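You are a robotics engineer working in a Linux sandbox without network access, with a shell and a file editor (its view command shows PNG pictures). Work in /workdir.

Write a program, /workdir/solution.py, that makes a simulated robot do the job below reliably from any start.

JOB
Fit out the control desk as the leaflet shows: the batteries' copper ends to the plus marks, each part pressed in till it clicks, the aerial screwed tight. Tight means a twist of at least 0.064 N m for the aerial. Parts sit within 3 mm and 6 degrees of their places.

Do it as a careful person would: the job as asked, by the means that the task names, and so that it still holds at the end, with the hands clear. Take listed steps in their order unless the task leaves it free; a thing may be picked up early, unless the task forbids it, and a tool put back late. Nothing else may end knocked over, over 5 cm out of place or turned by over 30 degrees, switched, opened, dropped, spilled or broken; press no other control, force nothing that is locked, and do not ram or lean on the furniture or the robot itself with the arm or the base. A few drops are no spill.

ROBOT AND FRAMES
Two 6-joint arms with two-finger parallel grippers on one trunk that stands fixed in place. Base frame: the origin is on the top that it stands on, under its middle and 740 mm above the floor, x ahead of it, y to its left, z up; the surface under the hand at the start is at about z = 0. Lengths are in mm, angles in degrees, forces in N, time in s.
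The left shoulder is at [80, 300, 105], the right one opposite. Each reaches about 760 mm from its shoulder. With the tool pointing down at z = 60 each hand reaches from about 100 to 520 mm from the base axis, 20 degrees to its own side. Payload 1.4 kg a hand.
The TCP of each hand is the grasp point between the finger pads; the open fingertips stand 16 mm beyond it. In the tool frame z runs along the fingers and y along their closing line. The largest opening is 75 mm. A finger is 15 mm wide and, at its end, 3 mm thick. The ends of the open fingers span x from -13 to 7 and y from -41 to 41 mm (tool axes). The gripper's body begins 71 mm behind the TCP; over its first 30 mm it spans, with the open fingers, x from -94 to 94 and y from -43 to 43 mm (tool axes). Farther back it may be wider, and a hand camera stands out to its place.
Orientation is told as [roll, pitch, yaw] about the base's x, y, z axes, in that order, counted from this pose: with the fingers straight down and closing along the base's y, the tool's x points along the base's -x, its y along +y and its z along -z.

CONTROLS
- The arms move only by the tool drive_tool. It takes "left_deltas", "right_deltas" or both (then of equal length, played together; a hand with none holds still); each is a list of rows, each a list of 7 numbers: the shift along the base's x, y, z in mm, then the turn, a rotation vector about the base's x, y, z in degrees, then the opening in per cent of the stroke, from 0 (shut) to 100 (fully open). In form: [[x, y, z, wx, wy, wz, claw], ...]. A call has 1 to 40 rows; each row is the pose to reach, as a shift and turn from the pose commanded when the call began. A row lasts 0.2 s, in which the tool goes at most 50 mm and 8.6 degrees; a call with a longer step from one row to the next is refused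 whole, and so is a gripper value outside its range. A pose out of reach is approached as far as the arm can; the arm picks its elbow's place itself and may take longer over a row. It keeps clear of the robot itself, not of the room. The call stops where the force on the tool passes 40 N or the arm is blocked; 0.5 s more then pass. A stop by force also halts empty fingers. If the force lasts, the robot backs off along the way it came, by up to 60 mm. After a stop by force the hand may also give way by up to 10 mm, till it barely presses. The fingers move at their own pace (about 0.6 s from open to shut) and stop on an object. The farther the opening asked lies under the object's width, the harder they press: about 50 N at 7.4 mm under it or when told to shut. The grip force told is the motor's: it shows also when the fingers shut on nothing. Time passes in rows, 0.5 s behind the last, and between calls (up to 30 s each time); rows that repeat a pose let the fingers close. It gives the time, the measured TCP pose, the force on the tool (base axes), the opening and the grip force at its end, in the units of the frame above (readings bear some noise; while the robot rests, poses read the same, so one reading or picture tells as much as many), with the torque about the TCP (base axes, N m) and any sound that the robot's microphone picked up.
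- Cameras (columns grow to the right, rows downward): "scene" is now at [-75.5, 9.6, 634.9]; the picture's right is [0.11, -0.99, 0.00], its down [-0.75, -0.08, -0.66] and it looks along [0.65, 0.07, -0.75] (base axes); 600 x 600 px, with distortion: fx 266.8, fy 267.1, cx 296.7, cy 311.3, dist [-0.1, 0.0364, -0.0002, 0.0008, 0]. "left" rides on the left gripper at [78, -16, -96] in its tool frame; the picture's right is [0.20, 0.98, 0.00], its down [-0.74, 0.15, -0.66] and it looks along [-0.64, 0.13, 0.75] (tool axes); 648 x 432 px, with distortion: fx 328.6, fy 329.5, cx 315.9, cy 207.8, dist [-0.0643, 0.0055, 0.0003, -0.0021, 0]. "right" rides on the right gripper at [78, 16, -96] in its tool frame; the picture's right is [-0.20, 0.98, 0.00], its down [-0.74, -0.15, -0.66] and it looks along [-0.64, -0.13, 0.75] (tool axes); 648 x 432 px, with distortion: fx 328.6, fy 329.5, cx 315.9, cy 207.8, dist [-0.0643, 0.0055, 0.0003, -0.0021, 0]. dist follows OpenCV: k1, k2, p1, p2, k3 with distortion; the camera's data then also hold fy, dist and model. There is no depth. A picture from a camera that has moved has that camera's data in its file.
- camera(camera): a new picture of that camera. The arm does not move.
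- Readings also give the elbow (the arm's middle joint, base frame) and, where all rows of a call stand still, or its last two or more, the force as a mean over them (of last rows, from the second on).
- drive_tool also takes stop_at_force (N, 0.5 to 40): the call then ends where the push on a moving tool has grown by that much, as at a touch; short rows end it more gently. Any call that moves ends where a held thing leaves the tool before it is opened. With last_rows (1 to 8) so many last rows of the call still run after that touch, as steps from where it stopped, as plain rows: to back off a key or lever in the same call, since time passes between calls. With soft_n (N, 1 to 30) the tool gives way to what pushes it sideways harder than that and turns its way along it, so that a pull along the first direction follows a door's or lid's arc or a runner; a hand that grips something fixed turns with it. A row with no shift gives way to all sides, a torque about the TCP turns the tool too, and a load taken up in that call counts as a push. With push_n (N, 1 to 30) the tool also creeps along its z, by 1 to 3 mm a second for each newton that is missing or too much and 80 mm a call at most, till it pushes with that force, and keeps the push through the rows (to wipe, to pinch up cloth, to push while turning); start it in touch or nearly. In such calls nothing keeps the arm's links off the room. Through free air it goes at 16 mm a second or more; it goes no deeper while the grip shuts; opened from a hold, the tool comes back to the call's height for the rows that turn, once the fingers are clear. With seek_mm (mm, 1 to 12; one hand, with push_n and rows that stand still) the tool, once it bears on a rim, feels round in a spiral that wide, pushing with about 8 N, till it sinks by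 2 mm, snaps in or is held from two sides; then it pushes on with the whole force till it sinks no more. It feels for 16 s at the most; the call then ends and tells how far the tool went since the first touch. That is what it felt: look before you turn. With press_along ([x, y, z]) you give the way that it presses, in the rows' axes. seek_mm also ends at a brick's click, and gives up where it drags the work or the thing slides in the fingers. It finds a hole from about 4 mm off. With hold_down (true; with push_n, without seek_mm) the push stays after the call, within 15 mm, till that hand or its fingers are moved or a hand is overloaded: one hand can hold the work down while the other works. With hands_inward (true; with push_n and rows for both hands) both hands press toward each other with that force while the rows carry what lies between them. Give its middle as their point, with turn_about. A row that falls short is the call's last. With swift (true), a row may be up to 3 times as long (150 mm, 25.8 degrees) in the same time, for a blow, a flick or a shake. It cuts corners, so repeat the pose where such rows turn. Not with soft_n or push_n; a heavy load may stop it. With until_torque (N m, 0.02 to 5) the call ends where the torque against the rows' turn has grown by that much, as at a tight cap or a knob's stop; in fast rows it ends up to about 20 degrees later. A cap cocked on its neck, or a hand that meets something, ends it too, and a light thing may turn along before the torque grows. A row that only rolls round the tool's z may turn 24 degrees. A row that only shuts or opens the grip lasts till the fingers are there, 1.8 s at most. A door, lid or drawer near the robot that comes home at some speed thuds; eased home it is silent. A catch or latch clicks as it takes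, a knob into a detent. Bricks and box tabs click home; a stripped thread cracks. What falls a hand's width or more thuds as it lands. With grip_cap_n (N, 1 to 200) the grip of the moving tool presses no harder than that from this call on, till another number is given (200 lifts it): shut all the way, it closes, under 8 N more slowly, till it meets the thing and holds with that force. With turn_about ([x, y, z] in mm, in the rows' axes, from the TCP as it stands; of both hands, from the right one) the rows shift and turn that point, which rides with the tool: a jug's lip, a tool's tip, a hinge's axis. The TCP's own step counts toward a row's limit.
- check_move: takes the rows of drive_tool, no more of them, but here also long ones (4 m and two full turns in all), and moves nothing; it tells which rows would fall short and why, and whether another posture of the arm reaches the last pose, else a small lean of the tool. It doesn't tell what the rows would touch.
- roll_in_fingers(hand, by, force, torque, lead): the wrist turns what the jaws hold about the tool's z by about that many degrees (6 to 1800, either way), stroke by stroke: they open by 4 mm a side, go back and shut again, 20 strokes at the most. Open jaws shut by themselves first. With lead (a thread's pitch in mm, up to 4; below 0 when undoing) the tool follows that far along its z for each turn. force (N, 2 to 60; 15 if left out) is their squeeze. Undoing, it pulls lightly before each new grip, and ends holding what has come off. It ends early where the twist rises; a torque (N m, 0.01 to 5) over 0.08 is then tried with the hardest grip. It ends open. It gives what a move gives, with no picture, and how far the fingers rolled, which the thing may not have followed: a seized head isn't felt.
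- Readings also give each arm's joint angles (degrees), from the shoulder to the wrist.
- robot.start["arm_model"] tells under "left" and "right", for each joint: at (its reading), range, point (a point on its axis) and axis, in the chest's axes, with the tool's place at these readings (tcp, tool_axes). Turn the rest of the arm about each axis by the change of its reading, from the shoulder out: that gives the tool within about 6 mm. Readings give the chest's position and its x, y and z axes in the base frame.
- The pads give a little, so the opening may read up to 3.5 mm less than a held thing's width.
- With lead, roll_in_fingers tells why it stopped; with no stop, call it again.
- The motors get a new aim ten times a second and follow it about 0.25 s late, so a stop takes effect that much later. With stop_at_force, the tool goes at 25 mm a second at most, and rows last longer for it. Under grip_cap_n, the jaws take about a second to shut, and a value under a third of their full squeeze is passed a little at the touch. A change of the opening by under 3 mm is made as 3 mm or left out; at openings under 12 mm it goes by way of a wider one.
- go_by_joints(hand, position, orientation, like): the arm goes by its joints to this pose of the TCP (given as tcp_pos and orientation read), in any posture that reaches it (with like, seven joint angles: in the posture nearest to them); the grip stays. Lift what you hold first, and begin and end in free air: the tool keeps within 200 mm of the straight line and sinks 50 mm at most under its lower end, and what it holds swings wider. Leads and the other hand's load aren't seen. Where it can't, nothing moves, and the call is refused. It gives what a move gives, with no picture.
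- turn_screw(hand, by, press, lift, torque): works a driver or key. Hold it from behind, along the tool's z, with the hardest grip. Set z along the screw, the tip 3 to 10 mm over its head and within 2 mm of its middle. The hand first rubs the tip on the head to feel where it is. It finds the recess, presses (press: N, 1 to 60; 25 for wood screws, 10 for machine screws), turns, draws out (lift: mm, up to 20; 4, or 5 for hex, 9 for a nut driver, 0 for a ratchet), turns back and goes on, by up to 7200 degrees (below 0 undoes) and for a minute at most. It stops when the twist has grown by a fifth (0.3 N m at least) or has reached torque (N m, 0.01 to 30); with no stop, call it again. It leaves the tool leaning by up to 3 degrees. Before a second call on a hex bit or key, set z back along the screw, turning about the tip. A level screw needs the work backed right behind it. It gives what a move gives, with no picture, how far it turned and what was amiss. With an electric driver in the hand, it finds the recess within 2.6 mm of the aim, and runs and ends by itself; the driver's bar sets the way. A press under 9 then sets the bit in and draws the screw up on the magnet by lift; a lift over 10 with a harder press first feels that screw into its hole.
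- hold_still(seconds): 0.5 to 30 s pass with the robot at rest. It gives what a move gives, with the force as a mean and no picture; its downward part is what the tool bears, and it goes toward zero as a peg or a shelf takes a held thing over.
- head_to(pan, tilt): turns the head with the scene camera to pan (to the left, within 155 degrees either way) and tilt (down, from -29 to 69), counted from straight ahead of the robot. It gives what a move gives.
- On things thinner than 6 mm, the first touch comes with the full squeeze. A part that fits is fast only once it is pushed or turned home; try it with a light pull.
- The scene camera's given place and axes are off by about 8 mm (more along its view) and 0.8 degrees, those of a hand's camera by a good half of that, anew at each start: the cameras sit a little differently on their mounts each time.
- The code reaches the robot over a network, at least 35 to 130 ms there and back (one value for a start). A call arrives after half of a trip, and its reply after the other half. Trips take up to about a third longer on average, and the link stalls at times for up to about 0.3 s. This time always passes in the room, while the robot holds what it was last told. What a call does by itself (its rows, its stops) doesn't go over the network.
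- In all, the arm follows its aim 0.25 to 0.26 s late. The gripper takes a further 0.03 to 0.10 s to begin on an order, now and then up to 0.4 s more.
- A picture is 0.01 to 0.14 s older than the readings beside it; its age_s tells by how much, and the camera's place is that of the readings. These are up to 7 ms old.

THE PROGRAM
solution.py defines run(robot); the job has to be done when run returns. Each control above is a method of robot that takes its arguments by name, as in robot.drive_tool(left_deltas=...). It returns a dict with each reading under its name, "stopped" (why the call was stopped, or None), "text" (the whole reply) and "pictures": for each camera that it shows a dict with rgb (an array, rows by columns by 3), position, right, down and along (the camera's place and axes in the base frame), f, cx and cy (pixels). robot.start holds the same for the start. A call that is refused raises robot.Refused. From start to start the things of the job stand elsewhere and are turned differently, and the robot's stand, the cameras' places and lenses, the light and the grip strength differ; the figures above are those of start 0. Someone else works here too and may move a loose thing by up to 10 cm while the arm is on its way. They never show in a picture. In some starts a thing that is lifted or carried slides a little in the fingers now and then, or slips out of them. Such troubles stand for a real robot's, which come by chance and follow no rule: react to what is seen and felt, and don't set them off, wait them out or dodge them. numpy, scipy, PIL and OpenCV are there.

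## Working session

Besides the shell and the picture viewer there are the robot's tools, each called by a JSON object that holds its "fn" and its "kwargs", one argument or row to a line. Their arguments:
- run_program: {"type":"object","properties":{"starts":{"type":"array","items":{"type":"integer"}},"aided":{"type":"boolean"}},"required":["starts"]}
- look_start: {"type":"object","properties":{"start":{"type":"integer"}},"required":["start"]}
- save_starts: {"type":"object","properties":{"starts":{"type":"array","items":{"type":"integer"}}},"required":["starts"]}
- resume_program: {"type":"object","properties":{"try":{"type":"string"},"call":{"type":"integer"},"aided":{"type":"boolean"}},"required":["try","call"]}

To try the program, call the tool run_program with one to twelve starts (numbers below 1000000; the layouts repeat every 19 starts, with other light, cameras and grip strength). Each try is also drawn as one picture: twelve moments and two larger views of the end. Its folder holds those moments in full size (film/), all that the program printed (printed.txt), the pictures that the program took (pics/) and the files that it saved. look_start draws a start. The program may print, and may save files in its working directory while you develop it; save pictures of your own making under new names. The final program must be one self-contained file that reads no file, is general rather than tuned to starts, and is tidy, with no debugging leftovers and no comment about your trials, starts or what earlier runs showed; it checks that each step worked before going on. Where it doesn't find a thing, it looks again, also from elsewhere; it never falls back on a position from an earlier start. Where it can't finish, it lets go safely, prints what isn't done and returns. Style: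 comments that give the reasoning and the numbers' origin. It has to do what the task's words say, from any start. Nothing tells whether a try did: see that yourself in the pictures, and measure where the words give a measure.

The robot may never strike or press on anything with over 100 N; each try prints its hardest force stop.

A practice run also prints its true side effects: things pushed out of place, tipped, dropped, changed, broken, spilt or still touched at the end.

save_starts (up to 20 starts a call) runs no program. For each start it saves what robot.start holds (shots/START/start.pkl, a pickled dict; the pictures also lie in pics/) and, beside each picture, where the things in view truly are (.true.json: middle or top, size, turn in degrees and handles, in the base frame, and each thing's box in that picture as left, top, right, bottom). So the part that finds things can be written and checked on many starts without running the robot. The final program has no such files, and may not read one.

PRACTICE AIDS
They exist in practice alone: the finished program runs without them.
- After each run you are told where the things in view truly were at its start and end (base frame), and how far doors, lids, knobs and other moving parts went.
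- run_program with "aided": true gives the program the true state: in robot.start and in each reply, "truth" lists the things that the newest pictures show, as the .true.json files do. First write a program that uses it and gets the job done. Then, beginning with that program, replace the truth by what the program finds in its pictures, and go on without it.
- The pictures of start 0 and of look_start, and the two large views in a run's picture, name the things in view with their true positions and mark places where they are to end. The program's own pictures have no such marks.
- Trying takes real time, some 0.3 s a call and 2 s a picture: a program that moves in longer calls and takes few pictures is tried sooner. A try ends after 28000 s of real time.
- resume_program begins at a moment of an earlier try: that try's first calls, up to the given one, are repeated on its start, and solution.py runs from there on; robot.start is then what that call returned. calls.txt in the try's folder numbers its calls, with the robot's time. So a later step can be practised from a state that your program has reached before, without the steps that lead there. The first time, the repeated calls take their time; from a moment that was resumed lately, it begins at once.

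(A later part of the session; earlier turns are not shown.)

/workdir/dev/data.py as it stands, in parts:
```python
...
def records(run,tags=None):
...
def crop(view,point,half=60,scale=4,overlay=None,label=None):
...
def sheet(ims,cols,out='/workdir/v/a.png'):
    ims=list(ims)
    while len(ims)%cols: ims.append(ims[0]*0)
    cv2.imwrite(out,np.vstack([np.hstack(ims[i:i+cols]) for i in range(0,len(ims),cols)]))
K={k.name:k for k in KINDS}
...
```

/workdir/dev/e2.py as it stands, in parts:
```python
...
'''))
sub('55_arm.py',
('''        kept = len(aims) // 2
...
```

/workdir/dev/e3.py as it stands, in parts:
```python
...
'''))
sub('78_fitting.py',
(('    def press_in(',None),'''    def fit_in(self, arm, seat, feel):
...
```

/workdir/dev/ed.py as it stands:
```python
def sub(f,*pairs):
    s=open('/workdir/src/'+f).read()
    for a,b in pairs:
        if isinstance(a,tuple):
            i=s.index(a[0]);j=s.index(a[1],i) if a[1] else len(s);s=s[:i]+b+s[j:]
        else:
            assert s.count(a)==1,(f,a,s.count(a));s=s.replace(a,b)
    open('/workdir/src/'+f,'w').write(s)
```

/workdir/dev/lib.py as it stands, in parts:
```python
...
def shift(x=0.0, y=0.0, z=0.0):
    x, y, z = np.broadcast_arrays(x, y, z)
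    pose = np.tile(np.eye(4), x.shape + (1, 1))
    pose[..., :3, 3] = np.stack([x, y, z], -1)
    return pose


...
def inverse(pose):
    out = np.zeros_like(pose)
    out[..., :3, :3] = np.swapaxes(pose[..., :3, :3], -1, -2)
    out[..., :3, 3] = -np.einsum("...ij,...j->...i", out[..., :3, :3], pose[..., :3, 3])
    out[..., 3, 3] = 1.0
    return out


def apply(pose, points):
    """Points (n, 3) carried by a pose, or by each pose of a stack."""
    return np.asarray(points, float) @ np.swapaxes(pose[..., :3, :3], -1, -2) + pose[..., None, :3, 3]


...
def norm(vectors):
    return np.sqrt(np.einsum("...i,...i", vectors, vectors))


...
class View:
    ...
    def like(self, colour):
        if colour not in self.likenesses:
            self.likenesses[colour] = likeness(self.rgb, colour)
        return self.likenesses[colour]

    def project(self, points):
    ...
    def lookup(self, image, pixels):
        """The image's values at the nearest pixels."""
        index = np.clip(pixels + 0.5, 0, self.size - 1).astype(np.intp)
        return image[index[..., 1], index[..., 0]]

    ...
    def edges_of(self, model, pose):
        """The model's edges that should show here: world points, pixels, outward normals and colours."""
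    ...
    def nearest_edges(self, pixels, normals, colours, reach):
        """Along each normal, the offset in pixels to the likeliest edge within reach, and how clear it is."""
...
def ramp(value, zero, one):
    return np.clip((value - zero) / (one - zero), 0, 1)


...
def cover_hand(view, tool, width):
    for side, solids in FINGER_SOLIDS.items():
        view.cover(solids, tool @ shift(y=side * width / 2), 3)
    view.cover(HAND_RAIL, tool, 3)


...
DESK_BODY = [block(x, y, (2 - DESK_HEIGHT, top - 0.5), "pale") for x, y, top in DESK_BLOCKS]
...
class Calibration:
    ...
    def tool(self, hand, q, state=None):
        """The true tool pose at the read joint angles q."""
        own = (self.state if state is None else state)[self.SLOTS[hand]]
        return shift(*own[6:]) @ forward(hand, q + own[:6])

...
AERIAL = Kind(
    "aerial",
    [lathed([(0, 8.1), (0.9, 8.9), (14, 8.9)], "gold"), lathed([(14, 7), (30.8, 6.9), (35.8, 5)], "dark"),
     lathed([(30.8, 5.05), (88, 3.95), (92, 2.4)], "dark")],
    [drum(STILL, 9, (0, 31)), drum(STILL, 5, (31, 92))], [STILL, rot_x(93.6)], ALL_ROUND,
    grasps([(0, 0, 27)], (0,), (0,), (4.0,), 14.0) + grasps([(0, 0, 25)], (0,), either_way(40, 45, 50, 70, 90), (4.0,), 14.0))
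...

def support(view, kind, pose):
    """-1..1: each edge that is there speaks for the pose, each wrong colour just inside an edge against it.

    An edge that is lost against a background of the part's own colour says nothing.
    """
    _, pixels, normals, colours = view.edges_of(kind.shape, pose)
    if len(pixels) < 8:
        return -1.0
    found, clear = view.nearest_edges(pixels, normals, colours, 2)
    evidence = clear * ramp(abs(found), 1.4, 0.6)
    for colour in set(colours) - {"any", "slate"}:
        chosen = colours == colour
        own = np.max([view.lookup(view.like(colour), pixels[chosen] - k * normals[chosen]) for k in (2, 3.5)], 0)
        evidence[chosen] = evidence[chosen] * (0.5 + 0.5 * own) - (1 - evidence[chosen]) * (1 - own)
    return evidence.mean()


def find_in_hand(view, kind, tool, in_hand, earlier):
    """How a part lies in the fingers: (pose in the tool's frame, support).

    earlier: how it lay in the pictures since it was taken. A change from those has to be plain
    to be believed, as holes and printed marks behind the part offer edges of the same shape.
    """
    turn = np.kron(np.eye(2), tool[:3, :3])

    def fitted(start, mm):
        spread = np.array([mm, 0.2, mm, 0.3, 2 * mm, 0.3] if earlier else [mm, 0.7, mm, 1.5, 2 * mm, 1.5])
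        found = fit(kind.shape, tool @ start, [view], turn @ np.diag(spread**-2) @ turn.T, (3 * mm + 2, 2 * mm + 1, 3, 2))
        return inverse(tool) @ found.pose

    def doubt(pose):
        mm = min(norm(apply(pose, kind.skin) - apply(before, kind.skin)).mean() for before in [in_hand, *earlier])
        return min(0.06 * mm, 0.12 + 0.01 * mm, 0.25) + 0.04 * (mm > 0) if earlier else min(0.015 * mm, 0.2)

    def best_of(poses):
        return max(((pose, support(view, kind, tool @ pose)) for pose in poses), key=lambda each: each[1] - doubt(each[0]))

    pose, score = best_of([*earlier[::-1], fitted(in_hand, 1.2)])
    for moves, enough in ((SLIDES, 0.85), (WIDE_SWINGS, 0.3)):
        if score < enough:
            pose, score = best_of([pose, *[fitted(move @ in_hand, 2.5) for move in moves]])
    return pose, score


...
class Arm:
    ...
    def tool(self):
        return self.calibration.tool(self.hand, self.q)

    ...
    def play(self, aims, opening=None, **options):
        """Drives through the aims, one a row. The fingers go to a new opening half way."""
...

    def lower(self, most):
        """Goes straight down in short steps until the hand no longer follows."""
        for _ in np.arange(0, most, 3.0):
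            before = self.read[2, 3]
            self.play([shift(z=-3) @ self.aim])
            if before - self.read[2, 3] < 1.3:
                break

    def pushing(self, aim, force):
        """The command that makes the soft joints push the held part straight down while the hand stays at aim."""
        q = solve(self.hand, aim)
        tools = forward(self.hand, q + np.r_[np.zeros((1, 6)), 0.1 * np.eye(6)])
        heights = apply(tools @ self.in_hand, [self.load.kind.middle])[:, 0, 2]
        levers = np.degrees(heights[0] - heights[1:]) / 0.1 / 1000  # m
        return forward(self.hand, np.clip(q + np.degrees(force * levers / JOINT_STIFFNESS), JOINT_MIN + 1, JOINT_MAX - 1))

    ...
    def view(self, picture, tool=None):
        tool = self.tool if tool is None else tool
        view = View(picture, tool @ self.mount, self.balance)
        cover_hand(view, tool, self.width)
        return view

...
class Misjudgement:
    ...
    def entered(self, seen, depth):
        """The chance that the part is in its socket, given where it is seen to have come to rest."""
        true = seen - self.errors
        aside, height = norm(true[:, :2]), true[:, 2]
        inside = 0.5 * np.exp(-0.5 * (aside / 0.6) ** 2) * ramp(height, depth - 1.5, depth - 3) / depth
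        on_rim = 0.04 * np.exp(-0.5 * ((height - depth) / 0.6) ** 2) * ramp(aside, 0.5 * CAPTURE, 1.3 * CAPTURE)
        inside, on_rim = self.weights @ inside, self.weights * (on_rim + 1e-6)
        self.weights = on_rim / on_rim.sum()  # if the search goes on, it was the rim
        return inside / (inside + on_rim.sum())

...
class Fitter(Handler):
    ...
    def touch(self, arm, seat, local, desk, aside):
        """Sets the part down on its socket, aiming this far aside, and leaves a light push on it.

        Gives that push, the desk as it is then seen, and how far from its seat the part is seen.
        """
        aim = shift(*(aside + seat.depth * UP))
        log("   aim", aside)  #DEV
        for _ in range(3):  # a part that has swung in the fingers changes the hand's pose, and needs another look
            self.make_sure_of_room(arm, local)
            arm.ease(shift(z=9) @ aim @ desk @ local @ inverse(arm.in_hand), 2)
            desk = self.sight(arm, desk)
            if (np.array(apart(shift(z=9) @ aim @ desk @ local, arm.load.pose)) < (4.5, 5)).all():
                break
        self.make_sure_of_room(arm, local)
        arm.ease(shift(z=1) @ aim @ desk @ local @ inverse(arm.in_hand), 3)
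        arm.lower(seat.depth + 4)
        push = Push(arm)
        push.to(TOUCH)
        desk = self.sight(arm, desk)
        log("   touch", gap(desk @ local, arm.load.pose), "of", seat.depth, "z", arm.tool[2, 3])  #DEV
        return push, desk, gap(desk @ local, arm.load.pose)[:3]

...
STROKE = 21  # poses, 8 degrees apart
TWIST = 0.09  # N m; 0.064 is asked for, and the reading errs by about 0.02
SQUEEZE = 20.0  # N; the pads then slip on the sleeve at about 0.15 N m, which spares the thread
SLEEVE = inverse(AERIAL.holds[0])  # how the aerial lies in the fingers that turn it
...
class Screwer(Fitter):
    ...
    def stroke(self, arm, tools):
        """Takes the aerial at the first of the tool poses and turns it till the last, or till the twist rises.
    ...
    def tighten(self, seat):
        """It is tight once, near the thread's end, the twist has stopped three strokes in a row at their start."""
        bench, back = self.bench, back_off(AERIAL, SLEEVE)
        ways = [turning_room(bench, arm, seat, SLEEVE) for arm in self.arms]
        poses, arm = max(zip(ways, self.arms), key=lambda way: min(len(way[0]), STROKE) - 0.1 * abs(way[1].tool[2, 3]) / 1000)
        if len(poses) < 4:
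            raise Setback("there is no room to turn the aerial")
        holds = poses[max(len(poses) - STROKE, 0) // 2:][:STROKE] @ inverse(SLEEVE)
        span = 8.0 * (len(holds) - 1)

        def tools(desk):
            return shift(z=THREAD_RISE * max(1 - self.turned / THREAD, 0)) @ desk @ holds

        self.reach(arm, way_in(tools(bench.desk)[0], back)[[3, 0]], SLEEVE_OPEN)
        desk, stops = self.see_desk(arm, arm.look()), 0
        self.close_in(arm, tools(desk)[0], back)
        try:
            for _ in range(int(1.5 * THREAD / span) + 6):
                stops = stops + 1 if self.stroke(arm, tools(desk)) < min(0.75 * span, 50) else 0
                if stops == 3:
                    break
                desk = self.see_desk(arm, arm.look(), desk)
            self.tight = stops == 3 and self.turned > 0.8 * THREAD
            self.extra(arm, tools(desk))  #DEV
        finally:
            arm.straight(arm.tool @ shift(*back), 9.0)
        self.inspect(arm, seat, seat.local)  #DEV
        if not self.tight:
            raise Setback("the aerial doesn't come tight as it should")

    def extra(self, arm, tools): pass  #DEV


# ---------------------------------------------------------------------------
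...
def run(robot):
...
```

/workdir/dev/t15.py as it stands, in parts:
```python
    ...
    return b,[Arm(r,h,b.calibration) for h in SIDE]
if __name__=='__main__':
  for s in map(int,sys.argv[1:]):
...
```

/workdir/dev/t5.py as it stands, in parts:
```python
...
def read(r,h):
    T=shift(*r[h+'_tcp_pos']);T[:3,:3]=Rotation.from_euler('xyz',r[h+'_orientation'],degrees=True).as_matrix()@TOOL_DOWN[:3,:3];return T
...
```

View /workdir/v/a.png

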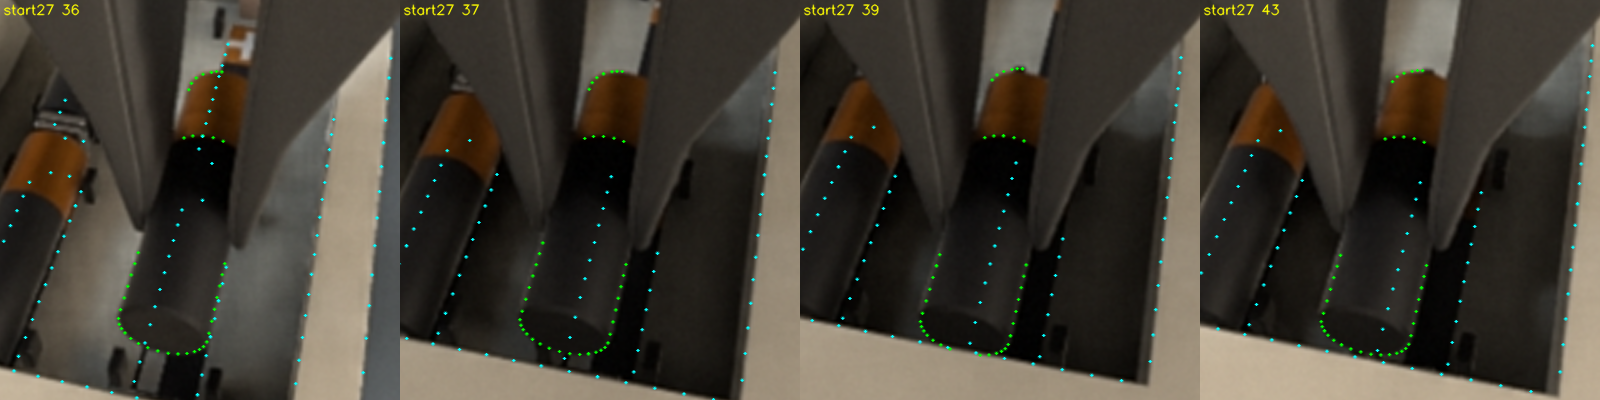

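```bash
cd /workdir/dev; cat > e4.py <<'EOF'
from ed import sub
sub('55_arm.py',
(('    def lower(','    def pushing('),'''    def lower(self, most):
        """Goes straight down in short steps until the hand no longer follows. Friction alone can hold back one step, but not two."""
        heights = [np.inf, self.read[2, 3]]
        for _ in np.arange(0, most, 2.5):
            self.play([shift(z=-2.5) @ self.aim])
            heights.append(self.read[2, 3])
            if heights[-3] - heights[-1] < 2.0:
                break

'''))
sub('78_fitting.py',('(on_rim + 1e-6)','(on_rim + 3e-4)'),('arm.lower(seat.depth + 4)','arm.lower(seat.depth + 7)'))
sub('79_screwing.py',
('TWIST = 0.09  # N m; 0.064 is asked for, and the reading errs by about 0.02','TWIST = 0.08  # N m; ends a stroke. The stop comes late, so the twist goes on rising till the pads slip'),
('SQUEEZE = 20.0  # N; the pads then slip on the sleeve at about 0.15 N m, which spares the thread','SQUEEZE = 36.0  # N; the pads then slip at 0.15 to 0.26 N m: well over the 0.064 asked for, and the thread bears it'),
('''            self.extra(arm, tools(desk))  #DEV
''',''),('''
    def extra(self, arm, tools): pass  #DEV
''',''),
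('''        poses, arm = max(zip(ways, self.arms), key=lambda way: min(len(way[0]), STROKE) - 0.1 * abs(way[1].tool[2, 3]) / 1000)
''','''        poses, arm = max(zip(ways, self.arms), key=lambda way: min(len(way[0]), STROKE))
'''))
EOF
python3 e4.py; python3 build.py
cat > seqs.py <<'EOF'
from data import *
def sequences(run):
    """[(kind, hold, clicked, [load records])]"""
    R=records(run,('load','lineup'));loads={k['view'].n:k for t,k in R if t=='load'};desks={k['view'].n:k['desk'] for t,k in R if t=='lineup'}
    out=[];p=0
    for l in open(f'/workdir/runs/{run}/dev.txt'):
        if ' pic ' in l: p=int(l.split()[2])
        if l.startswith('PLAN'):
            w=l[l.index(']')+1:].split();out.append([K[l[5:l.index('[')].strip()],int(w[1]),False,[]])
        if l.startswith('   load') and p in loads and out:
            k=loads[p];v=k['view'];cover_hand(v,k['tool'],k['width']);v.blockers=[(DESK_BODY,desks[p])] if p in desks else [];k['desk']=desks.get(p);out[-1][3].append(k)
        if l.startswith('   seated') and out: out[-1][2]=True
    return [s for s in out if s[3]]
def pxdist(v,kind,a,b):
    pts=kind.skin;return norm(v.project(apply(a,pts))-v.project(apply(b,pts))).mean()
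EOF
cat > t34.py <<'EOF'
# replay the in-hand estimates with the present lib; shows those that differ from the recorded ones
from seqs import *
import lib
from multiprocessing import Pool
def one(run):
    res=[];ims=[]
    for kind,hold,ok,L in sequences(run):
        if kind is AERIAL and run<'017': continue
        ih=inverse(kind.holds[hold]);earlier=[];shown=0
        for k in L:
            v=k['view'];new,sc=find_in_hand(v,kind,k['tool'],ih,earlier);ih=new;earlier=[p for p in earlier if p is not new]+[new]
            d=pxdist(v,kind,k['tool']@new,k['pose']);res.append((kind.name,sc,d))
            if d>3.5 and shown<2:
                shown+=1;px=[v.edges_of(kind.shape,p)[1] for p in(k['pose'],k['tool']@new)]
                ims.append(crop(v,apply(k['pose'],[kind.middle if kind is not AERIAL else (0,0,15)])[0],66,2,[(px[0],(0,255,255)),(px[1],(0,255,0))],f'{run[1:].replace("start","")} {v.n} {sc:.2f}/{support(v,kind,k["pose"]):.2f}'))
    return res,ims
if __name__=='__main__':
    runs=sorted(os.path.basename(r) for a in sys.argv[1:] for r in glob.glob(f'/workdir/runs/{a}*'))
    out=Pool(2).map(one,runs);res=sum([o[0] for o in out],[]);ims=sum([o[1] for o in out],[])
    for n in K:
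        s=np.array([r[1:] for r in res if r[0]==n])
        if len(s): print(n,len(s),'support pct',np.percentile(s[:,0],[0,5,25,50]).round(2).tolist(),'differ',(s[:,1]>3.5).sum())
    print(len(ims));sheet(ims[:30],6)
EOF
python3 - <<'EOF'
from ed import sub
sub('48_finding.py',
(('def support(','def find_in_hand('),'''def support(view, kind, pose):
    """-1..1: each rim that is there speaks for the pose, each wrong colour just inside or outside of one against it."""
    _, pixels, normals, colours = view.edges_of(kind.shape, pose)
    if len(pixels) < 8:
        return -1.0
    found, clear = view.nearest_edges(pixels, normals, colours, 2)
    evidence = clear * ramp(abs(found), 1.4, 0.6)
    for colour in set(colours) - {"any", "slate"}:
        chosen = colours == colour
        inside, outside = ([view.lookup(view.like(colour), pixels[chosen] + way * k * normals[chosen]) for k in (2, 3.5)] for way in (-1, 1))
        # Glints spoil the colour inside a true rim, and much that lies behind a part is dark.
        own, beyond = np.max(inside, 0), np.min(outside, 0) * (colour != "dark")
        evidence[chosen] = (evidence[chosen] * (0.3 + 0.7 * own) - (1 - evidence[chosen]) * (1 - own)) * (1 - beyond) - 0.4 * beyond
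    return evidence.sum() / (len(evidence) + 3)


'''))
EOF
python3 build.py; time python3 t34.py 016 017
```

```text
battery 168 support pct [0.19, 0.41, 0.58, 0.67] differ 6
battery cover 26 support pct [0.7, 0.72, 0.75, 0.81] differ 0
radio module 51 support pct [0.49, 0.68, 0.82, 0.88] differ 1
trim knob 24 support pct [0.38, 0.5, 0.64, 0.77] differ 0
arming plug 65 support pct [0.31, 0.38, 0.51, 0.62] differ 17
joystick module 90 support pct [0.46, 0.59, 0.73, 0.81] differ 0
aerial 37 support pct [0.19, 0.25, 0.39, 0.6] differ 25
9
real	2m27.014s
user	4m9.734s
sys	0m19.011s
```

View /workdir/v/a.png

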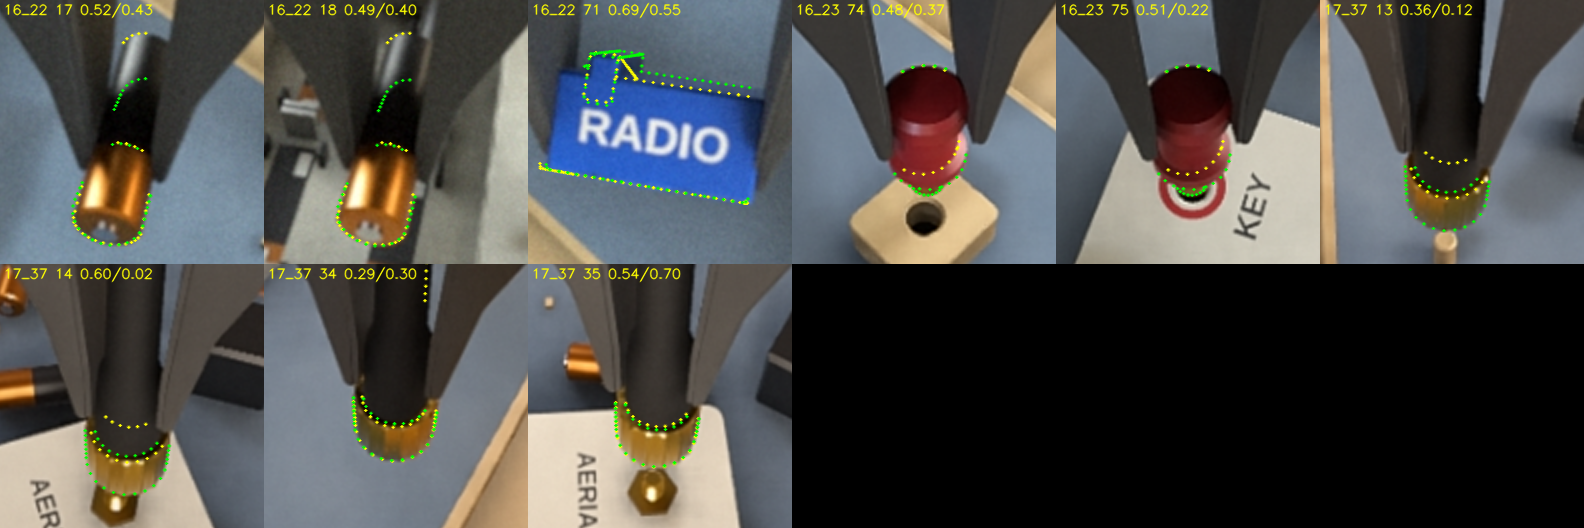

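```bash
cd /workdir && ls && wc -l src/* && cat src/10_geometry.py src/20_shapes.py src/25_colours.py src/30_vision.py
```

```text
dev
pics
runs
shots
solution.py
src
start0
v
   160 src/10_geometry.py
   138 src/20_shapes.py
    31 src/25_colours.py
   210 src/30_vision.py
    77 src/40_hand.py
   152 src/45_desk.py
    56 src/46_room.py
   128 src/47_parts.py
   241 src/48_finding.py
    82 src/50_space.py
   191 src/55_arm.py
   167 src/60_bench.py
   207 src/65_planning.py
   156 src/70_surveying.py
   143 src/75_handling.py
   166 src/78_fitting.py
    89 src/79_screwing.py
    79 src/80_job.py
  2473 total
import itertools
from contextlib import contextmanager, suppress
from functools import cached_property

import cv2
import numpy as np
from scipy.spatial import ConvexHull
from scipy.spatial.transform import Rotation

cv2.setNumThreads(1)

# ---------------------------------------------------------------------------
# Poses (4 x 4 matrices, mm and degrees; most helpers take stacks of them)
# ---------------------------------------------------------------------------

UP = np.array([0.0, 0.0, 1.0])


def shift(x=0.0, y=0.0, z=0.0):
    x, y, z = np.broadcast_arrays(x, y, z)
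    pose = np.tile(np.eye(4), x.shape + (1, 1))
    pose[..., :3, 3] = np.stack([x, y, z], -1)
    return pose


def _turn(angle, i, j):
    angle = np.radians(np.asarray(angle, float))
    pose = np.tile(np.eye(4), angle.shape + (1, 1))
    pose[..., i, i] = pose[..., j, j] = np.cos(angle)
    pose[..., j, i] = np.sin(angle)
    pose[..., i, j] = -np.sin(angle)
    return pose


def rot_x(angle):
    return _turn(angle, 1, 2)


def rot_y(angle):
    return _turn(angle, 2, 0)


def rot_z(angle):
    return _turn(angle, 0, 1)


def inverse(pose):
    out = np.zeros_like(pose)
    out[..., :3, :3] = np.swapaxes(pose[..., :3, :3], -1, -2)
    out[..., :3, 3] = -np.einsum("...ij,...j->...i", out[..., :3, :3], pose[..., :3, 3])
    out[..., 3, 3] = 1.0
    return out


def apply(pose, points):
    """Points (n, 3) carried by a pose, or by each pose of a stack."""
    return np.asarray(points, float) @ np.swapaxes(pose[..., :3, :3], -1, -2) + pose[..., None, :3, 3]


def nudged(pose, step):
    """The pose shifted by step[:3] and turned about its own origin by the rotation vector step[3:]."""
    out = pose.copy()
    out[:3, :3] = Rotation.from_rotvec(step[3:], degrees=True).as_matrix() @ pose[:3, :3]
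    out[:3, 3] += step[:3]
    return out


def gap(start, end):
    """The step that nudges start onto end."""
    turn = Rotation.from_matrix(end[:3, :3] @ start[:3, :3].T).as_rotvec(degrees=True)
    return np.r_[end[:3, 3] - start[:3, 3], turn]


def apart(a, b):
    """Distance and angle between two poses."""
    step = gap(a, b)
    return norm(step[:3]), norm(step[3:])


def norm(vectors):
    return np.sqrt(np.einsum("...i,...i", vectors, vectors))


def unit(vectors):
    return vectors / (norm(vectors)[..., None] + 1e-12)


def heading(vector):
    return np.degrees(np.arctan2(vector[1], vector[0]))


def level(pose, z):
    """The pose set level at this height."""
    return shift(*pose[:2, 3], z) @ rot_z(heading(pose[:2, 0]))


def angle_between(a, b):
    return np.degrees(np.arccos(np.clip(np.sum(unit(a) * unit(b), -1), -1, 1)))


def grid(*axes):
    """All combinations of the given values, one array an axis."""
    return [a.ravel() for a in np.meshgrid(*axes, indexing="ij")]


# ---------------------------------------------------------------------------
# Arm kinematics. The lengths are those of robot.start["arm_model"]. The joints
# are counted alike for both arms: base yaw, shoulder, elbow, wrist pitch, wrist
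# yaw, roll, with all but the elbow at zero when the tool points straight ahead.
# ---------------------------------------------------------------------------

SIDE = {"left": 1, "right": -1}
BASE = {hand: np.array([60.0, 300.0 * side, 0.0]) for hand, side in SIDE.items()}
SHOULDER = (20.0, 105.0)
UPPER_ARM = 264.0
FOREARM = (245.0, 60.0)
WRIST = 74.0
TOOL_OFFSET = (44.0, 0.0, 166.3)  # the TCP lies 44 mm beside the roll axis
JOINT_MIN = np.array([-148.0, -88.0, 2.0, -88.0, -88.0, -118.0])
JOINT_MAX = np.array([148.0, 118.0, 175.0, 88.0, 88.0, 118.0])
TOOL_DOWN = rot_y(180)  # the tool's axes at orientation [0, 0, 0]


def link_frames(hand, q):
    """Frames at the shoulder, the elbow, the two wrist joints and the TCP."""
    q = np.moveaxis(np.asarray(q, float), -1, 0)
    shoulder = shift(*BASE[hand]) @ rot_z(q[0]) @ shift(SHOULDER[0], 0, SHOULDER[1]) @ rot_y(q[1])
    elbow = shoulder @ shift(z=UPPER_ARM) @ rot_y(q[2] - 90)
    pitch = elbow @ shift(FOREARM[0], 0, FOREARM[1]) @ rot_y(q[3])
    yaw = pitch @ shift(WRIST) @ rot_z(q[4])
    return shoulder, elbow, pitch, yaw, yaw @ rot_x(q[5]) @ rot_y(90) @ shift(*TOOL_OFFSET)


def forward(hand, q):
    return link_frames(hand, q)[-1]


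def solve(hand, pose):
    """Joint angles (elbow up) for a tool pose; NaN where the arm is too short."""
    wrist = pose[..., :3, 3] - pose[..., :3, :3] @ TOOL_OFFSET - BASE[hand]
    swing = np.degrees(np.arctan2(wrist[..., 1], wrist[..., 0]))
    local = rot_z(-swing) @ pose @ rot_y(-90)
    yaw = np.degrees(np.arcsin(np.clip(local[..., 1, 0], -1, 1)))
    pitch = np.degrees(np.arctan2(-local[..., 2, 0], local[..., 0, 0]))
    rest = rot_z(-yaw) @ rot_y(-pitch) @ local
    roll = np.degrees(np.arctan2(rest[..., 2, 1], rest[..., 1, 1]))
    out = norm(wrist[..., :2]) - WRIST * np.cos(np.radians(pitch)) - SHOULDER[0]
    high = wrist[..., 2] + WRIST * np.sin(np.radians(pitch)) - SHOULDER[1]
    span = np.hypot(out, high)
    cosine = (UPPER_ARM**2 + span**2 - np.hypot(*FOREARM) ** 2) / (2 * UPPER_ARM * span)
    lean = np.pi / 2 - np.arctan2(high, out) - np.arccos(np.where(abs(cosine) <= 1, cosine, np.nan))
    slope = np.degrees(np.arctan2(FOREARM[1], FOREARM[0])
                       - np.arctan2(high - UPPER_ARM * np.cos(lean), out - UPPER_ARM * np.sin(lean)))
    lean = np.degrees(lean)
    return np.stack([swing, lean, slope - lean + 90, pitch - slope, yaw, roll], -1)


def joint_room(q):
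    """Degrees left to the nearest joint stop; negative where the pose can't be reached."""
    return np.nan_to_num(np.minimum(q - JOINT_MIN, JOINT_MAX - q).min(-1), nan=-99.0)


# ---------------------------------------------------------------------------
# Shapes: everything that is looked for is a union of convex, one-coloured solids
# ---------------------------------------------------------------------------


class Solid:
    """The convex hull of some corners, with points sampled along its edges."""

    def __init__(self, corners, colour, spacing=2.0):
        self.corners, self.colour = np.array(corners, float), colour
        hull = ConvexHull(self.corners)
        self.planes = np.unique(hull.equations.round(5), axis=0)
        samples = []
        for face, neighbours in enumerate(hull.neighbors):
            for opposite, other in enumerate(neighbours):
                normals = hull.equations[[face, other], :3]
                if other > face and normals[0] @ normals[1] < 0.9999:
                    a, b = self.corners[np.delete(hull.simplices[face], opposite)]
                    count = max(1, round(norm(b - a) / spacing))
                    samples += [(a + (b - a) * (k + 0.5) / count, unit(b - a), *normals) for k in range(count)]
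        self.samples = np.array(samples)  # point, direction, the two faces' normals

    def crossing(self, origins, directions, skin):
        """Where each ray enters and leaves the solid, grown by skin (enters > leaves: a miss)."""
        height = origins @ self.planes[:, :3].T + self.planes[:, 3] - skin
        rate = directions @ self.planes[:, :3].T
        at = -height / np.where(abs(rate) < 1e-9, 1e-9, rate)
        inward = rate <= -1e-9
        return np.where(inward, at, -np.inf).max(1), np.where(inward, np.inf, at).min(1)


def block(x, y, z, colour):
    return Solid(list(itertools.product(x, y, z)), colour)


def lathed(profile, colour, centre=(0.0, 0.0), sides=24):
    """A convex solid turned about a vertical axis from (height, radius) pairs."""
    angles = np.arange(sides) * 2 * np.pi / sides
    return Solid([(centre[0] + r * np.cos(a), centre[1] + r * np.sin(a), z) for z, r in profile for a in angles], colour)


def hidden_by(solids, pose, points, eye, skin):
    """Which points the solids hide from the eye."""
    back = inverse(pose)
    points, eye = apply(back, points), apply(back, [eye])
    hidden = np.zeros(len(points), bool)
    for solid in solids:
        enters, leaves = solid.crossing(points, eye - points, skin)
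        hidden |= (enters < leaves) & (leaves > 0) & (enters < 1)
    return hidden


class Edges:
    """Edge points of a model, in its own frame, as seen from one place.

    outward points from the side that has the named colour to the side that hasn't.
    """

    def __init__(self, points, along, outward, colours):
        self.points, self.along, self.outward = points, along, outward
        self.colours = np.broadcast_to(colours, len(points))

    def __getitem__(self, chosen):
        return Edges(self.points[chosen], self.along[chosen], self.outward[chosen], self.colours[chosen])

    @staticmethod
    def joined(parts):
        return Edges(*[np.concatenate([getattr(p, name) for p in parts])
                       for name in ("points", "along", "outward", "colours")])

    @staticmethod
    def line(a, b, outward, colour, spacing, margin=0.0):
        a, b = np.array(a, float), np.array(b, float)
        a, b = a + unit(b - a) * margin, b - unit(b - a) * margin
        count = max(1, round(norm(b - a) / spacing))
        points = a + np.outer((np.arange(count) + 0.5) / count, b - a)
        return Edges(points, np.tile(unit(b - a), (count, 1)), np.tile(np.array(outward, float), (count, 1)), colour)

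    @staticmethod
    def rectangle(centre, half, colour, spacing, margin=1.5):
        corners = np.array(centre) + np.array([[-1, -1, 0], [1, -1, 0], [1, 1, 0], [-1, 1, 0]]) * [*half, 0]
        return Edges.joined([Edges.line(a, b, np.cross(unit(b - a), UP), colour, spacing, margin)
                             for a, b in zip(corners, np.roll(corners, -1, 0))])

    @staticmethod
    def circle(centre, radius, colour, count):
        outward = rot_z(np.arange(count) * 360 / count)[:, :3, 0]
        return Edges(np.array(centre) + radius * outward, np.cross(UP, outward), outward, colour)


def chamfered(x, y, z, foot, head, colour):
    """A block whose lower and upper edges are cut back by foot and head."""
    levels = ((z[0], foot), (z[0] + foot, 0), (z[1] - head, 0), (z[1], head))
    return Solid([(a, b, height) for height, cut in levels for a in (x[0] + cut, x[1] - cut) for b in (y[0] + cut, y[1] - cut)], colour)


class Shape:
    """Solids that move as one. With creases, the sharp edges inside its outline count too."""

    def __init__(self, solids, creases=False):
        self.solids, self.creases = solids, creases
        self.corners = np.concatenate([solid.corners for solid in solids])

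    def edges(self, eye):
        found = []
        for solid in self.solids:
            points, along, first, second = np.swapaxes(solid.samples, 0, 1)
            facing = [np.sum(normals * (eye - points), 1) > 0 for normals in (first, second)]
            rim = facing[0] != facing[1]
            crease = facing[0] & facing[1] & (np.sum(first * second, 1) < 0.5) & self.creases
            edges = Edges(points, along, first + second, np.where(rim, solid.colour, "any"))[rim | crease]
            for other in self.solids:
                if other is not solid:
                    # An edge doesn't show behind another solid, nor (unless shaded) before one of its own colour.
                    enters, leaves = other.crossing(edges.points, unit(eye - edges.points), -0.05)
                    blends = other.colour == solid.colour
                    if self.creases and blends:
                        edges.colours = np.where(enters < leaves, "any", edges.colours)
                    edges = edges[(enters > leaves) | (leaves < 0.3) & (self.creases or not blends)]
            found.append(edges)
        return Edges.joined(found)


def box(pose, x, y, z):
    """A box from its extents in the frame of the pose: (pose of its middle, half sizes)."""
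    low, high = np.array([x, y, z], float).T
    return pose @ shift(*(low + high) / 2), (high - low) / 2


def drum(pose, radius, z):
    """A round box about the z axis of the pose: (pose of its middle, [radius, half height])."""
    return pose @ shift(z=(z[0] + z[1]) / 2), np.array([radius, (z[1] - z[0]) / 2])


def placed(pose, boxes):
    return [(pose @ where, half) for where, half in boxes]


# ---------------------------------------------------------------------------
# Colours, after a white balance on the desk's top. Hue is what glints and shadows
# change least, so most colours are a band of hue and a least saturation.
# ---------------------------------------------------------------------------

COLOURS = {  # middle hue, half width, saturation from which it begins to count, and counts fully
    "copper": (27, 9, 0.42, 0.58), "orange": (20, 10, 0.30, 0.48), "gold": (46, 9, 0.36, 0.48),
    "red": (356, 13, 0.25, 0.45), "green": (135, 35, 0.18, 0.35), "blue": (222, 18, 0.36, 0.50),
    "mat": (213, 25, 0.10, 0.18)}


def neutralising(pixels):
    """The gains that make these pixels' middle colour grey."""
    logs = np.log(pixels.reshape(-1, 3) + 4.0)
    return np.exp(np.median(logs[:, 1:2] - logs, 0))


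def likeness(rgb, colour):
    """0..1: how much white-balanced pixels look like one of the things' colours."""
    hsv = cv2.cvtColor(np.ascontiguousarray(rgb, np.float32).reshape(1, -1, 3), cv2.COLOR_RGB2HSV)
    hue, saturation, value = np.moveaxis(hsv.reshape(rgb.shape), -1, 0)
    if colour == "dark":
        return ramp(value, 0.52, 0.30) * ramp(saturation, 0.50, 0.30)
    if colour == "pale":
        return ramp(saturation, 0.24, 0.14) * ramp(value, 0.45, 0.6)
    if colour == "slate":  # the cover: the mat's hue at about half its saturation, or a glint
        return ramp(saturation, 0.28, 0.20) * ramp(rgb[..., 2] - rgb[..., 0], -0.03, 0.03) * ramp(value, 0.25, 0.40)
    middle, half, faint, full = COLOURS[colour]
    return ramp(abs((hue - middle + 180) % 360 - 180), half + 5, half - 2) * ramp(saturation, faint, full) * ramp(value, 0.06, 0.14)


# ---------------------------------------------------------------------------
# Pictures, and fitting a model's edges to them
# ---------------------------------------------------------------------------


class View:
    """One picture with its lens, the camera's best known pose and what is known to block it."""

    def __init__(self, picture, pose=None, balance=(1.0, 1.0, 1.0)):
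        self.picture = picture
        self.told = np.eye(4)
        self.told[:3] = np.array([picture[k] for k in ("right", "down", "along", "position")]).T
        self.told[:3, :3] = Rotation.from_matrix(self.told[:3, :3]).as_matrix()
        self.pose = self.told if pose is None else pose
        self.balance = np.array(balance, np.float32)
        self.size = np.array(picture["rgb"].shape[1::-1])
        self.focal = np.array([picture["f"], picture.get("fy", picture["f"])])
        self.centre = np.array([picture["cx"], picture["cy"]])
        self.distortion = np.array(picture.get("dist", np.zeros(5)), float)
        self.blocked = np.zeros(self.size[::-1], np.uint8)  # pixels covered by the hand
        self.blockers = []  # (solids, pose) of other things in the way
        self.likenesses = {}

    @property
    def eye(self):
        return self.pose[:3, 3]

    @cached_property
    def rgb(self):
        """White-balanced, slightly smoothed against grain, and scaled so that the picture's light parts are 1."""
        rgb = cv2.GaussianBlur(self.picture["rgb"].astype(np.float32), (0, 0), 0.7) * self.balance
        return rgb / np.float32(np.percentile(rgb[::8, ::8].max(2), 80))

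    def like(self, colour):
        if colour not in self.likenesses:
            self.likenesses[colour] = likeness(self.rgb, colour)
        return self.likenesses[colour]

    def project(self, points):
        local = (points - self.eye) @ self.pose[:3, :3]
        depth = np.maximum(local[..., 2], 1.0)
        x, y = local[..., 0] / depth, local[..., 1] / depth
        k1, k2, p1, p2, k3 = self.distortion
        r = np.minimum(x * x + y * y, 3.0)  # the polynomial only holds a little way past the corners
        radial = 1 + r * (k1 + r * (k2 + r * k3))
        return np.stack([x * radial + 2 * p1 * x * y + p2 * (r + 2 * x * x),
                         y * radial + 2 * p2 * x * y + p1 * (r + 2 * y * y)], -1) * self.focal + self.centre

    def rays(self, pixels):
        lens = np.array([[self.focal[0], 0, self.centre[0]], [0, self.focal[1], self.centre[1]], [0, 0, 1]])
        flat = cv2.undistortPoints(np.array(pixels, float).reshape(-1, 1, 2), lens, self.distortion)[:, 0]
        return unit(np.c_[flat, np.ones(len(flat))] @ self.pose[:3, :3].T)

    def on_plane(self, pixels, z):
        """Where the pixels' rays meet the level plane at height z."""
        rays = self.rays(pixels)
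        return self.eye + rays * ((z - self.eye[2]) / np.minimum(rays[:, 2], -1e-3))[:, None]

    def lookup(self, image, pixels):
        """The image's values at the nearest pixels."""
        index = np.clip(pixels + 0.5, 0, self.size - 1).astype(np.intp)
        return image[index[..., 1], index[..., 0]]

    def shows(self, pixels):
        """Which pixels lie in the picture and aren't covered by the hand."""
        return ((pixels > 3) & (pixels < self.size - 4)).all(-1) & (self.lookup(self.blocked, pixels) == 0)

    def sees(self, points):
        """Which points are in the picture with nothing known in the way."""
        shown = self.shows(self.project(points))
        for solids, where in self.blockers:
            shown[shown] = ~hidden_by(solids, where, points[shown], self.eye, 0.0)
        return shown

    def cover(self, solids, pose, margin):
        """Marks the solids' outline, grown by margin pixels, as blocked."""
        mask = np.zeros_like(self.blocked)
        for solid in solids:
            outline = self.project(apply(pose, np.r_[solid.corners, solid.samples[::4, 0]]))
            cv2.fillConvexPoly(mask, cv2.convexHull(np.clip(outline, -2000, 2000).round().astype(np.int32)), 1)
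        self.blocked |= cv2.dilate(mask, np.ones((2 * margin + 1,) * 2, np.uint8))

    def edges_of(self, model, pose):
        """The model's edges that should show here: world points, pixels, outward normals and colours."""
        edges = model.edges(apply(inverse(pose), [self.eye])[0])
        points = apply(pose, edges.points)
        pixels = self.project(points)
        along = self.project(apply(pose, edges.points + 0.1 * edges.along)) - pixels
        outward = self.project(apply(pose, edges.points + 0.1 * edges.outward)) - pixels
        normals = unit(along[:, ::-1] * [1, -1])
        normals *= np.where(np.sum(normals * outward, 1) < 0, -1, 1)[:, None]
        shown = self.sees(points)
        return points[shown], pixels[shown], normals[shown], edges.colours[shown]

    def nearest_edges(self, pixels, normals, colours, reach):
        """Along each normal, the offset in pixels to the likeliest edge within reach, and how clear it is."""
        offsets = np.arange(-reach - 2.0, reach + 2.01, 0.5)
        line = pixels[:, None] + normals[:, None] * offsets[:, None]
        sideways = (normals[:, ::-1] * [1, -1])[:, None]
        profile = sum(cv2.remap(self.rgb, (line + k * sideways).astype(np.float32), None, cv2.INTER_LINEAR,
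                                borderMode=cv2.BORDER_REPLICATE) for k in (-1.2, 0, 1.2)) / 3
        change = norm(profile[:, 5:-3] - profile[:, 3:-5])
        contrast = change / np.sqrt(profile[:, 4:-4].mean(2) + 0.05)
        offsets, rank = offsets[4:-4], np.sqrt(contrast)
        for colour in set(colours):
            chosen = colours == colour
            rank[chosen] *= edge_likeness(profile[chosen, :-8], profile[chosen, 8:], colour)
        peak = (change[:, 1:-1] >= change[:, :-2]) & (change[:, 1:-1] >= change[:, 2:])
        best = 1 + np.argmax(rank[:, 1:-1] * peak * np.exp(-0.7 * (offsets[1:-1] / reach) ** 2), 1)
        row = np.arange(len(best))
        a, b, c = change[row, best - 1], change[row, best], change[row, best + 1]
        found = offsets[best] + np.clip(0.25 * (a - c) / np.minimum(a - 2 * b + c, -1e-6), -0.25, 0.25)
        clear = ramp(rank[row, best], 0.10, 0.20) * peak[row, best - 1]
        return found, clear * self.shows(pixels + normals * found[:, None])


def ramp(value, zero, one):
    return np.clip((value - zero) / (one - zero), 0, 1)


def edge_likeness(inside, outside, colour):
    """How well the colours on the two sides of an edge suit the rim of a thing of this colour."""
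    if colour in ("any", "slate"):
        return 1.0
    if colour == "darker":
        return 0.3 + 0.7 * (outside.sum(-1) > inside.sum(-1))
    if colour == "dark":
        return 0.3 + 0.7 * (outside.max(-1) > inside.max(-1)) * ramp(inside.max(-1), 0.8, 0.45)
    own, other = likeness(inside, colour), likeness(outside, colour)
    return 0.3 + 0.7 * ramp(own - other, 0.0, 0.5)


class Fit:
    """A fitted pose, the share and the number of its edge points that were found, and its certainty."""

    def __init__(self, pose, share=0.0, count=0.0, information=None):
        self.pose, self.share, self.count, self.information = pose, share, count, information
        self.score, self.view = share, None


EDGE_NOISE = 0.8  # px; more than the scatter, as neighbouring edge points err alike


def fit(model, pose, views, spread, reaches=(6, 3, 2), prior=None):
    """Moves the model until its edges lie on the pictures' edges (robust Gauss-Newton).

    spread: how far the pose may stray from the prior (the starting pose if left out), either
    six standard deviations (shift, turn; base axes) or an information matrix.
    """
    prior = pose if prior is None else prior
    trust = np.diag(1.0 / np.square(spread)) if np.ndim(spread) == 1 else spread
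    result = Fit(pose)
    for reach in reaches:
        slopes, misses, weights = [], [], []
        for view in views:
            points, pixels, normals, colours = view.edges_of(model, pose)
            if len(points) == 0:
                continue
            found, clear = view.nearest_edges(pixels, normals, colours, reach)
            slope = np.stack([np.sum((view.project(points + 0.1 * axis) - pixels) * normals, 1) / 0.1
                              for axis in np.eye(3)], 1)
            slopes.append(np.c_[slope, np.radians(np.cross(points - pose[:3, 3], slope))])
            misses.append(found)
            weights.append(clear)
        if not slopes:
            return Fit(pose)
        slopes, misses, clear = np.concatenate(slopes), np.concatenate(misses), np.concatenate(weights)
        step, pull = np.zeros(6), trust @ gap(pose, prior)
        for scale in np.array([1.0, 0.6, 0.4, 0.25, 0.25]) * reach:
            weights = clear / (1 + ((misses - slopes @ step) / scale) ** 2) ** 2 / EDGE_NOISE**2
            information = slopes.T @ (slopes * weights[:, None])
            step = np.linalg.solve(information + trust, slopes.T @ (weights * misses) + pull)
        pose = nudged(pose, step)
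        count = np.sum(clear * ramp(abs(misses - slopes @ step), 1.2, 0.6))
        result = Fit(pose, count / len(clear), count, information)
    return result


def edge_field(view, blur):
    """At each pixel a vector across the edge there, of nearly unit length where the edge is clear."""
    grey = cv2.GaussianBlur(np.sqrt(view.rgb.mean(2)), (0, 0), blur)
    slope = np.dstack([cv2.Sobel(grey, -1, 1, 0), cv2.Sobel(grey, -1, 0, 1)])
    return slope / (norm(slope)[..., None] + 0.08 / blur)


def edge_scores(view, field, pixels, normals):
    """For stacks of edge pixels: how strongly the picture has edges there that run the same way."""
    return (np.sum(view.lookup(field, pixels) * normals, -1) ** 2 * view.shows(pixels)).sum(-1)


def match_plan(view, image, frame, extent, template, yaws):
    """Slides a template (weights as a function of x and y) over the image as seen from straight above.

    frame: the level plane that is searched; extent: the ranges of its x and y. Gives the best pose and its score.
    """
    step = 4.0
    x, y = np.meshgrid(*[np.arange(*span, step) for span in extent], indexing="ij")
    points = apply(frame, np.c_[x.ravel(), y.ravel(), np.zeros(x.size)])
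    plan = (view.lookup(image, view.project(points)) * view.sees(points)).reshape(x.shape).astype(np.float32)
    reach = np.arange(-(len(x) // 2), len(x) // 2 + 1) * step
    around = np.c_[(*grid(reach, reach), np.zeros(len(reach) ** 2))]
    found = []
    for yaw in yaws:
        weights = template(apply(rot_z(-yaw), around)[:, :2]).reshape(len(reach), -1).astype(np.float32)
        match = cv2.filter2D(plan, -1, weights / weights.clip(0).sum(), borderType=cv2.BORDER_CONSTANT)
        found.append((match.max(), x.flat[match.argmax()], y.flat[match.argmax()], yaw))
    score, x, y, yaw = max(found)
    return frame @ shift(x, y) @ rot_z(yaw), score
```

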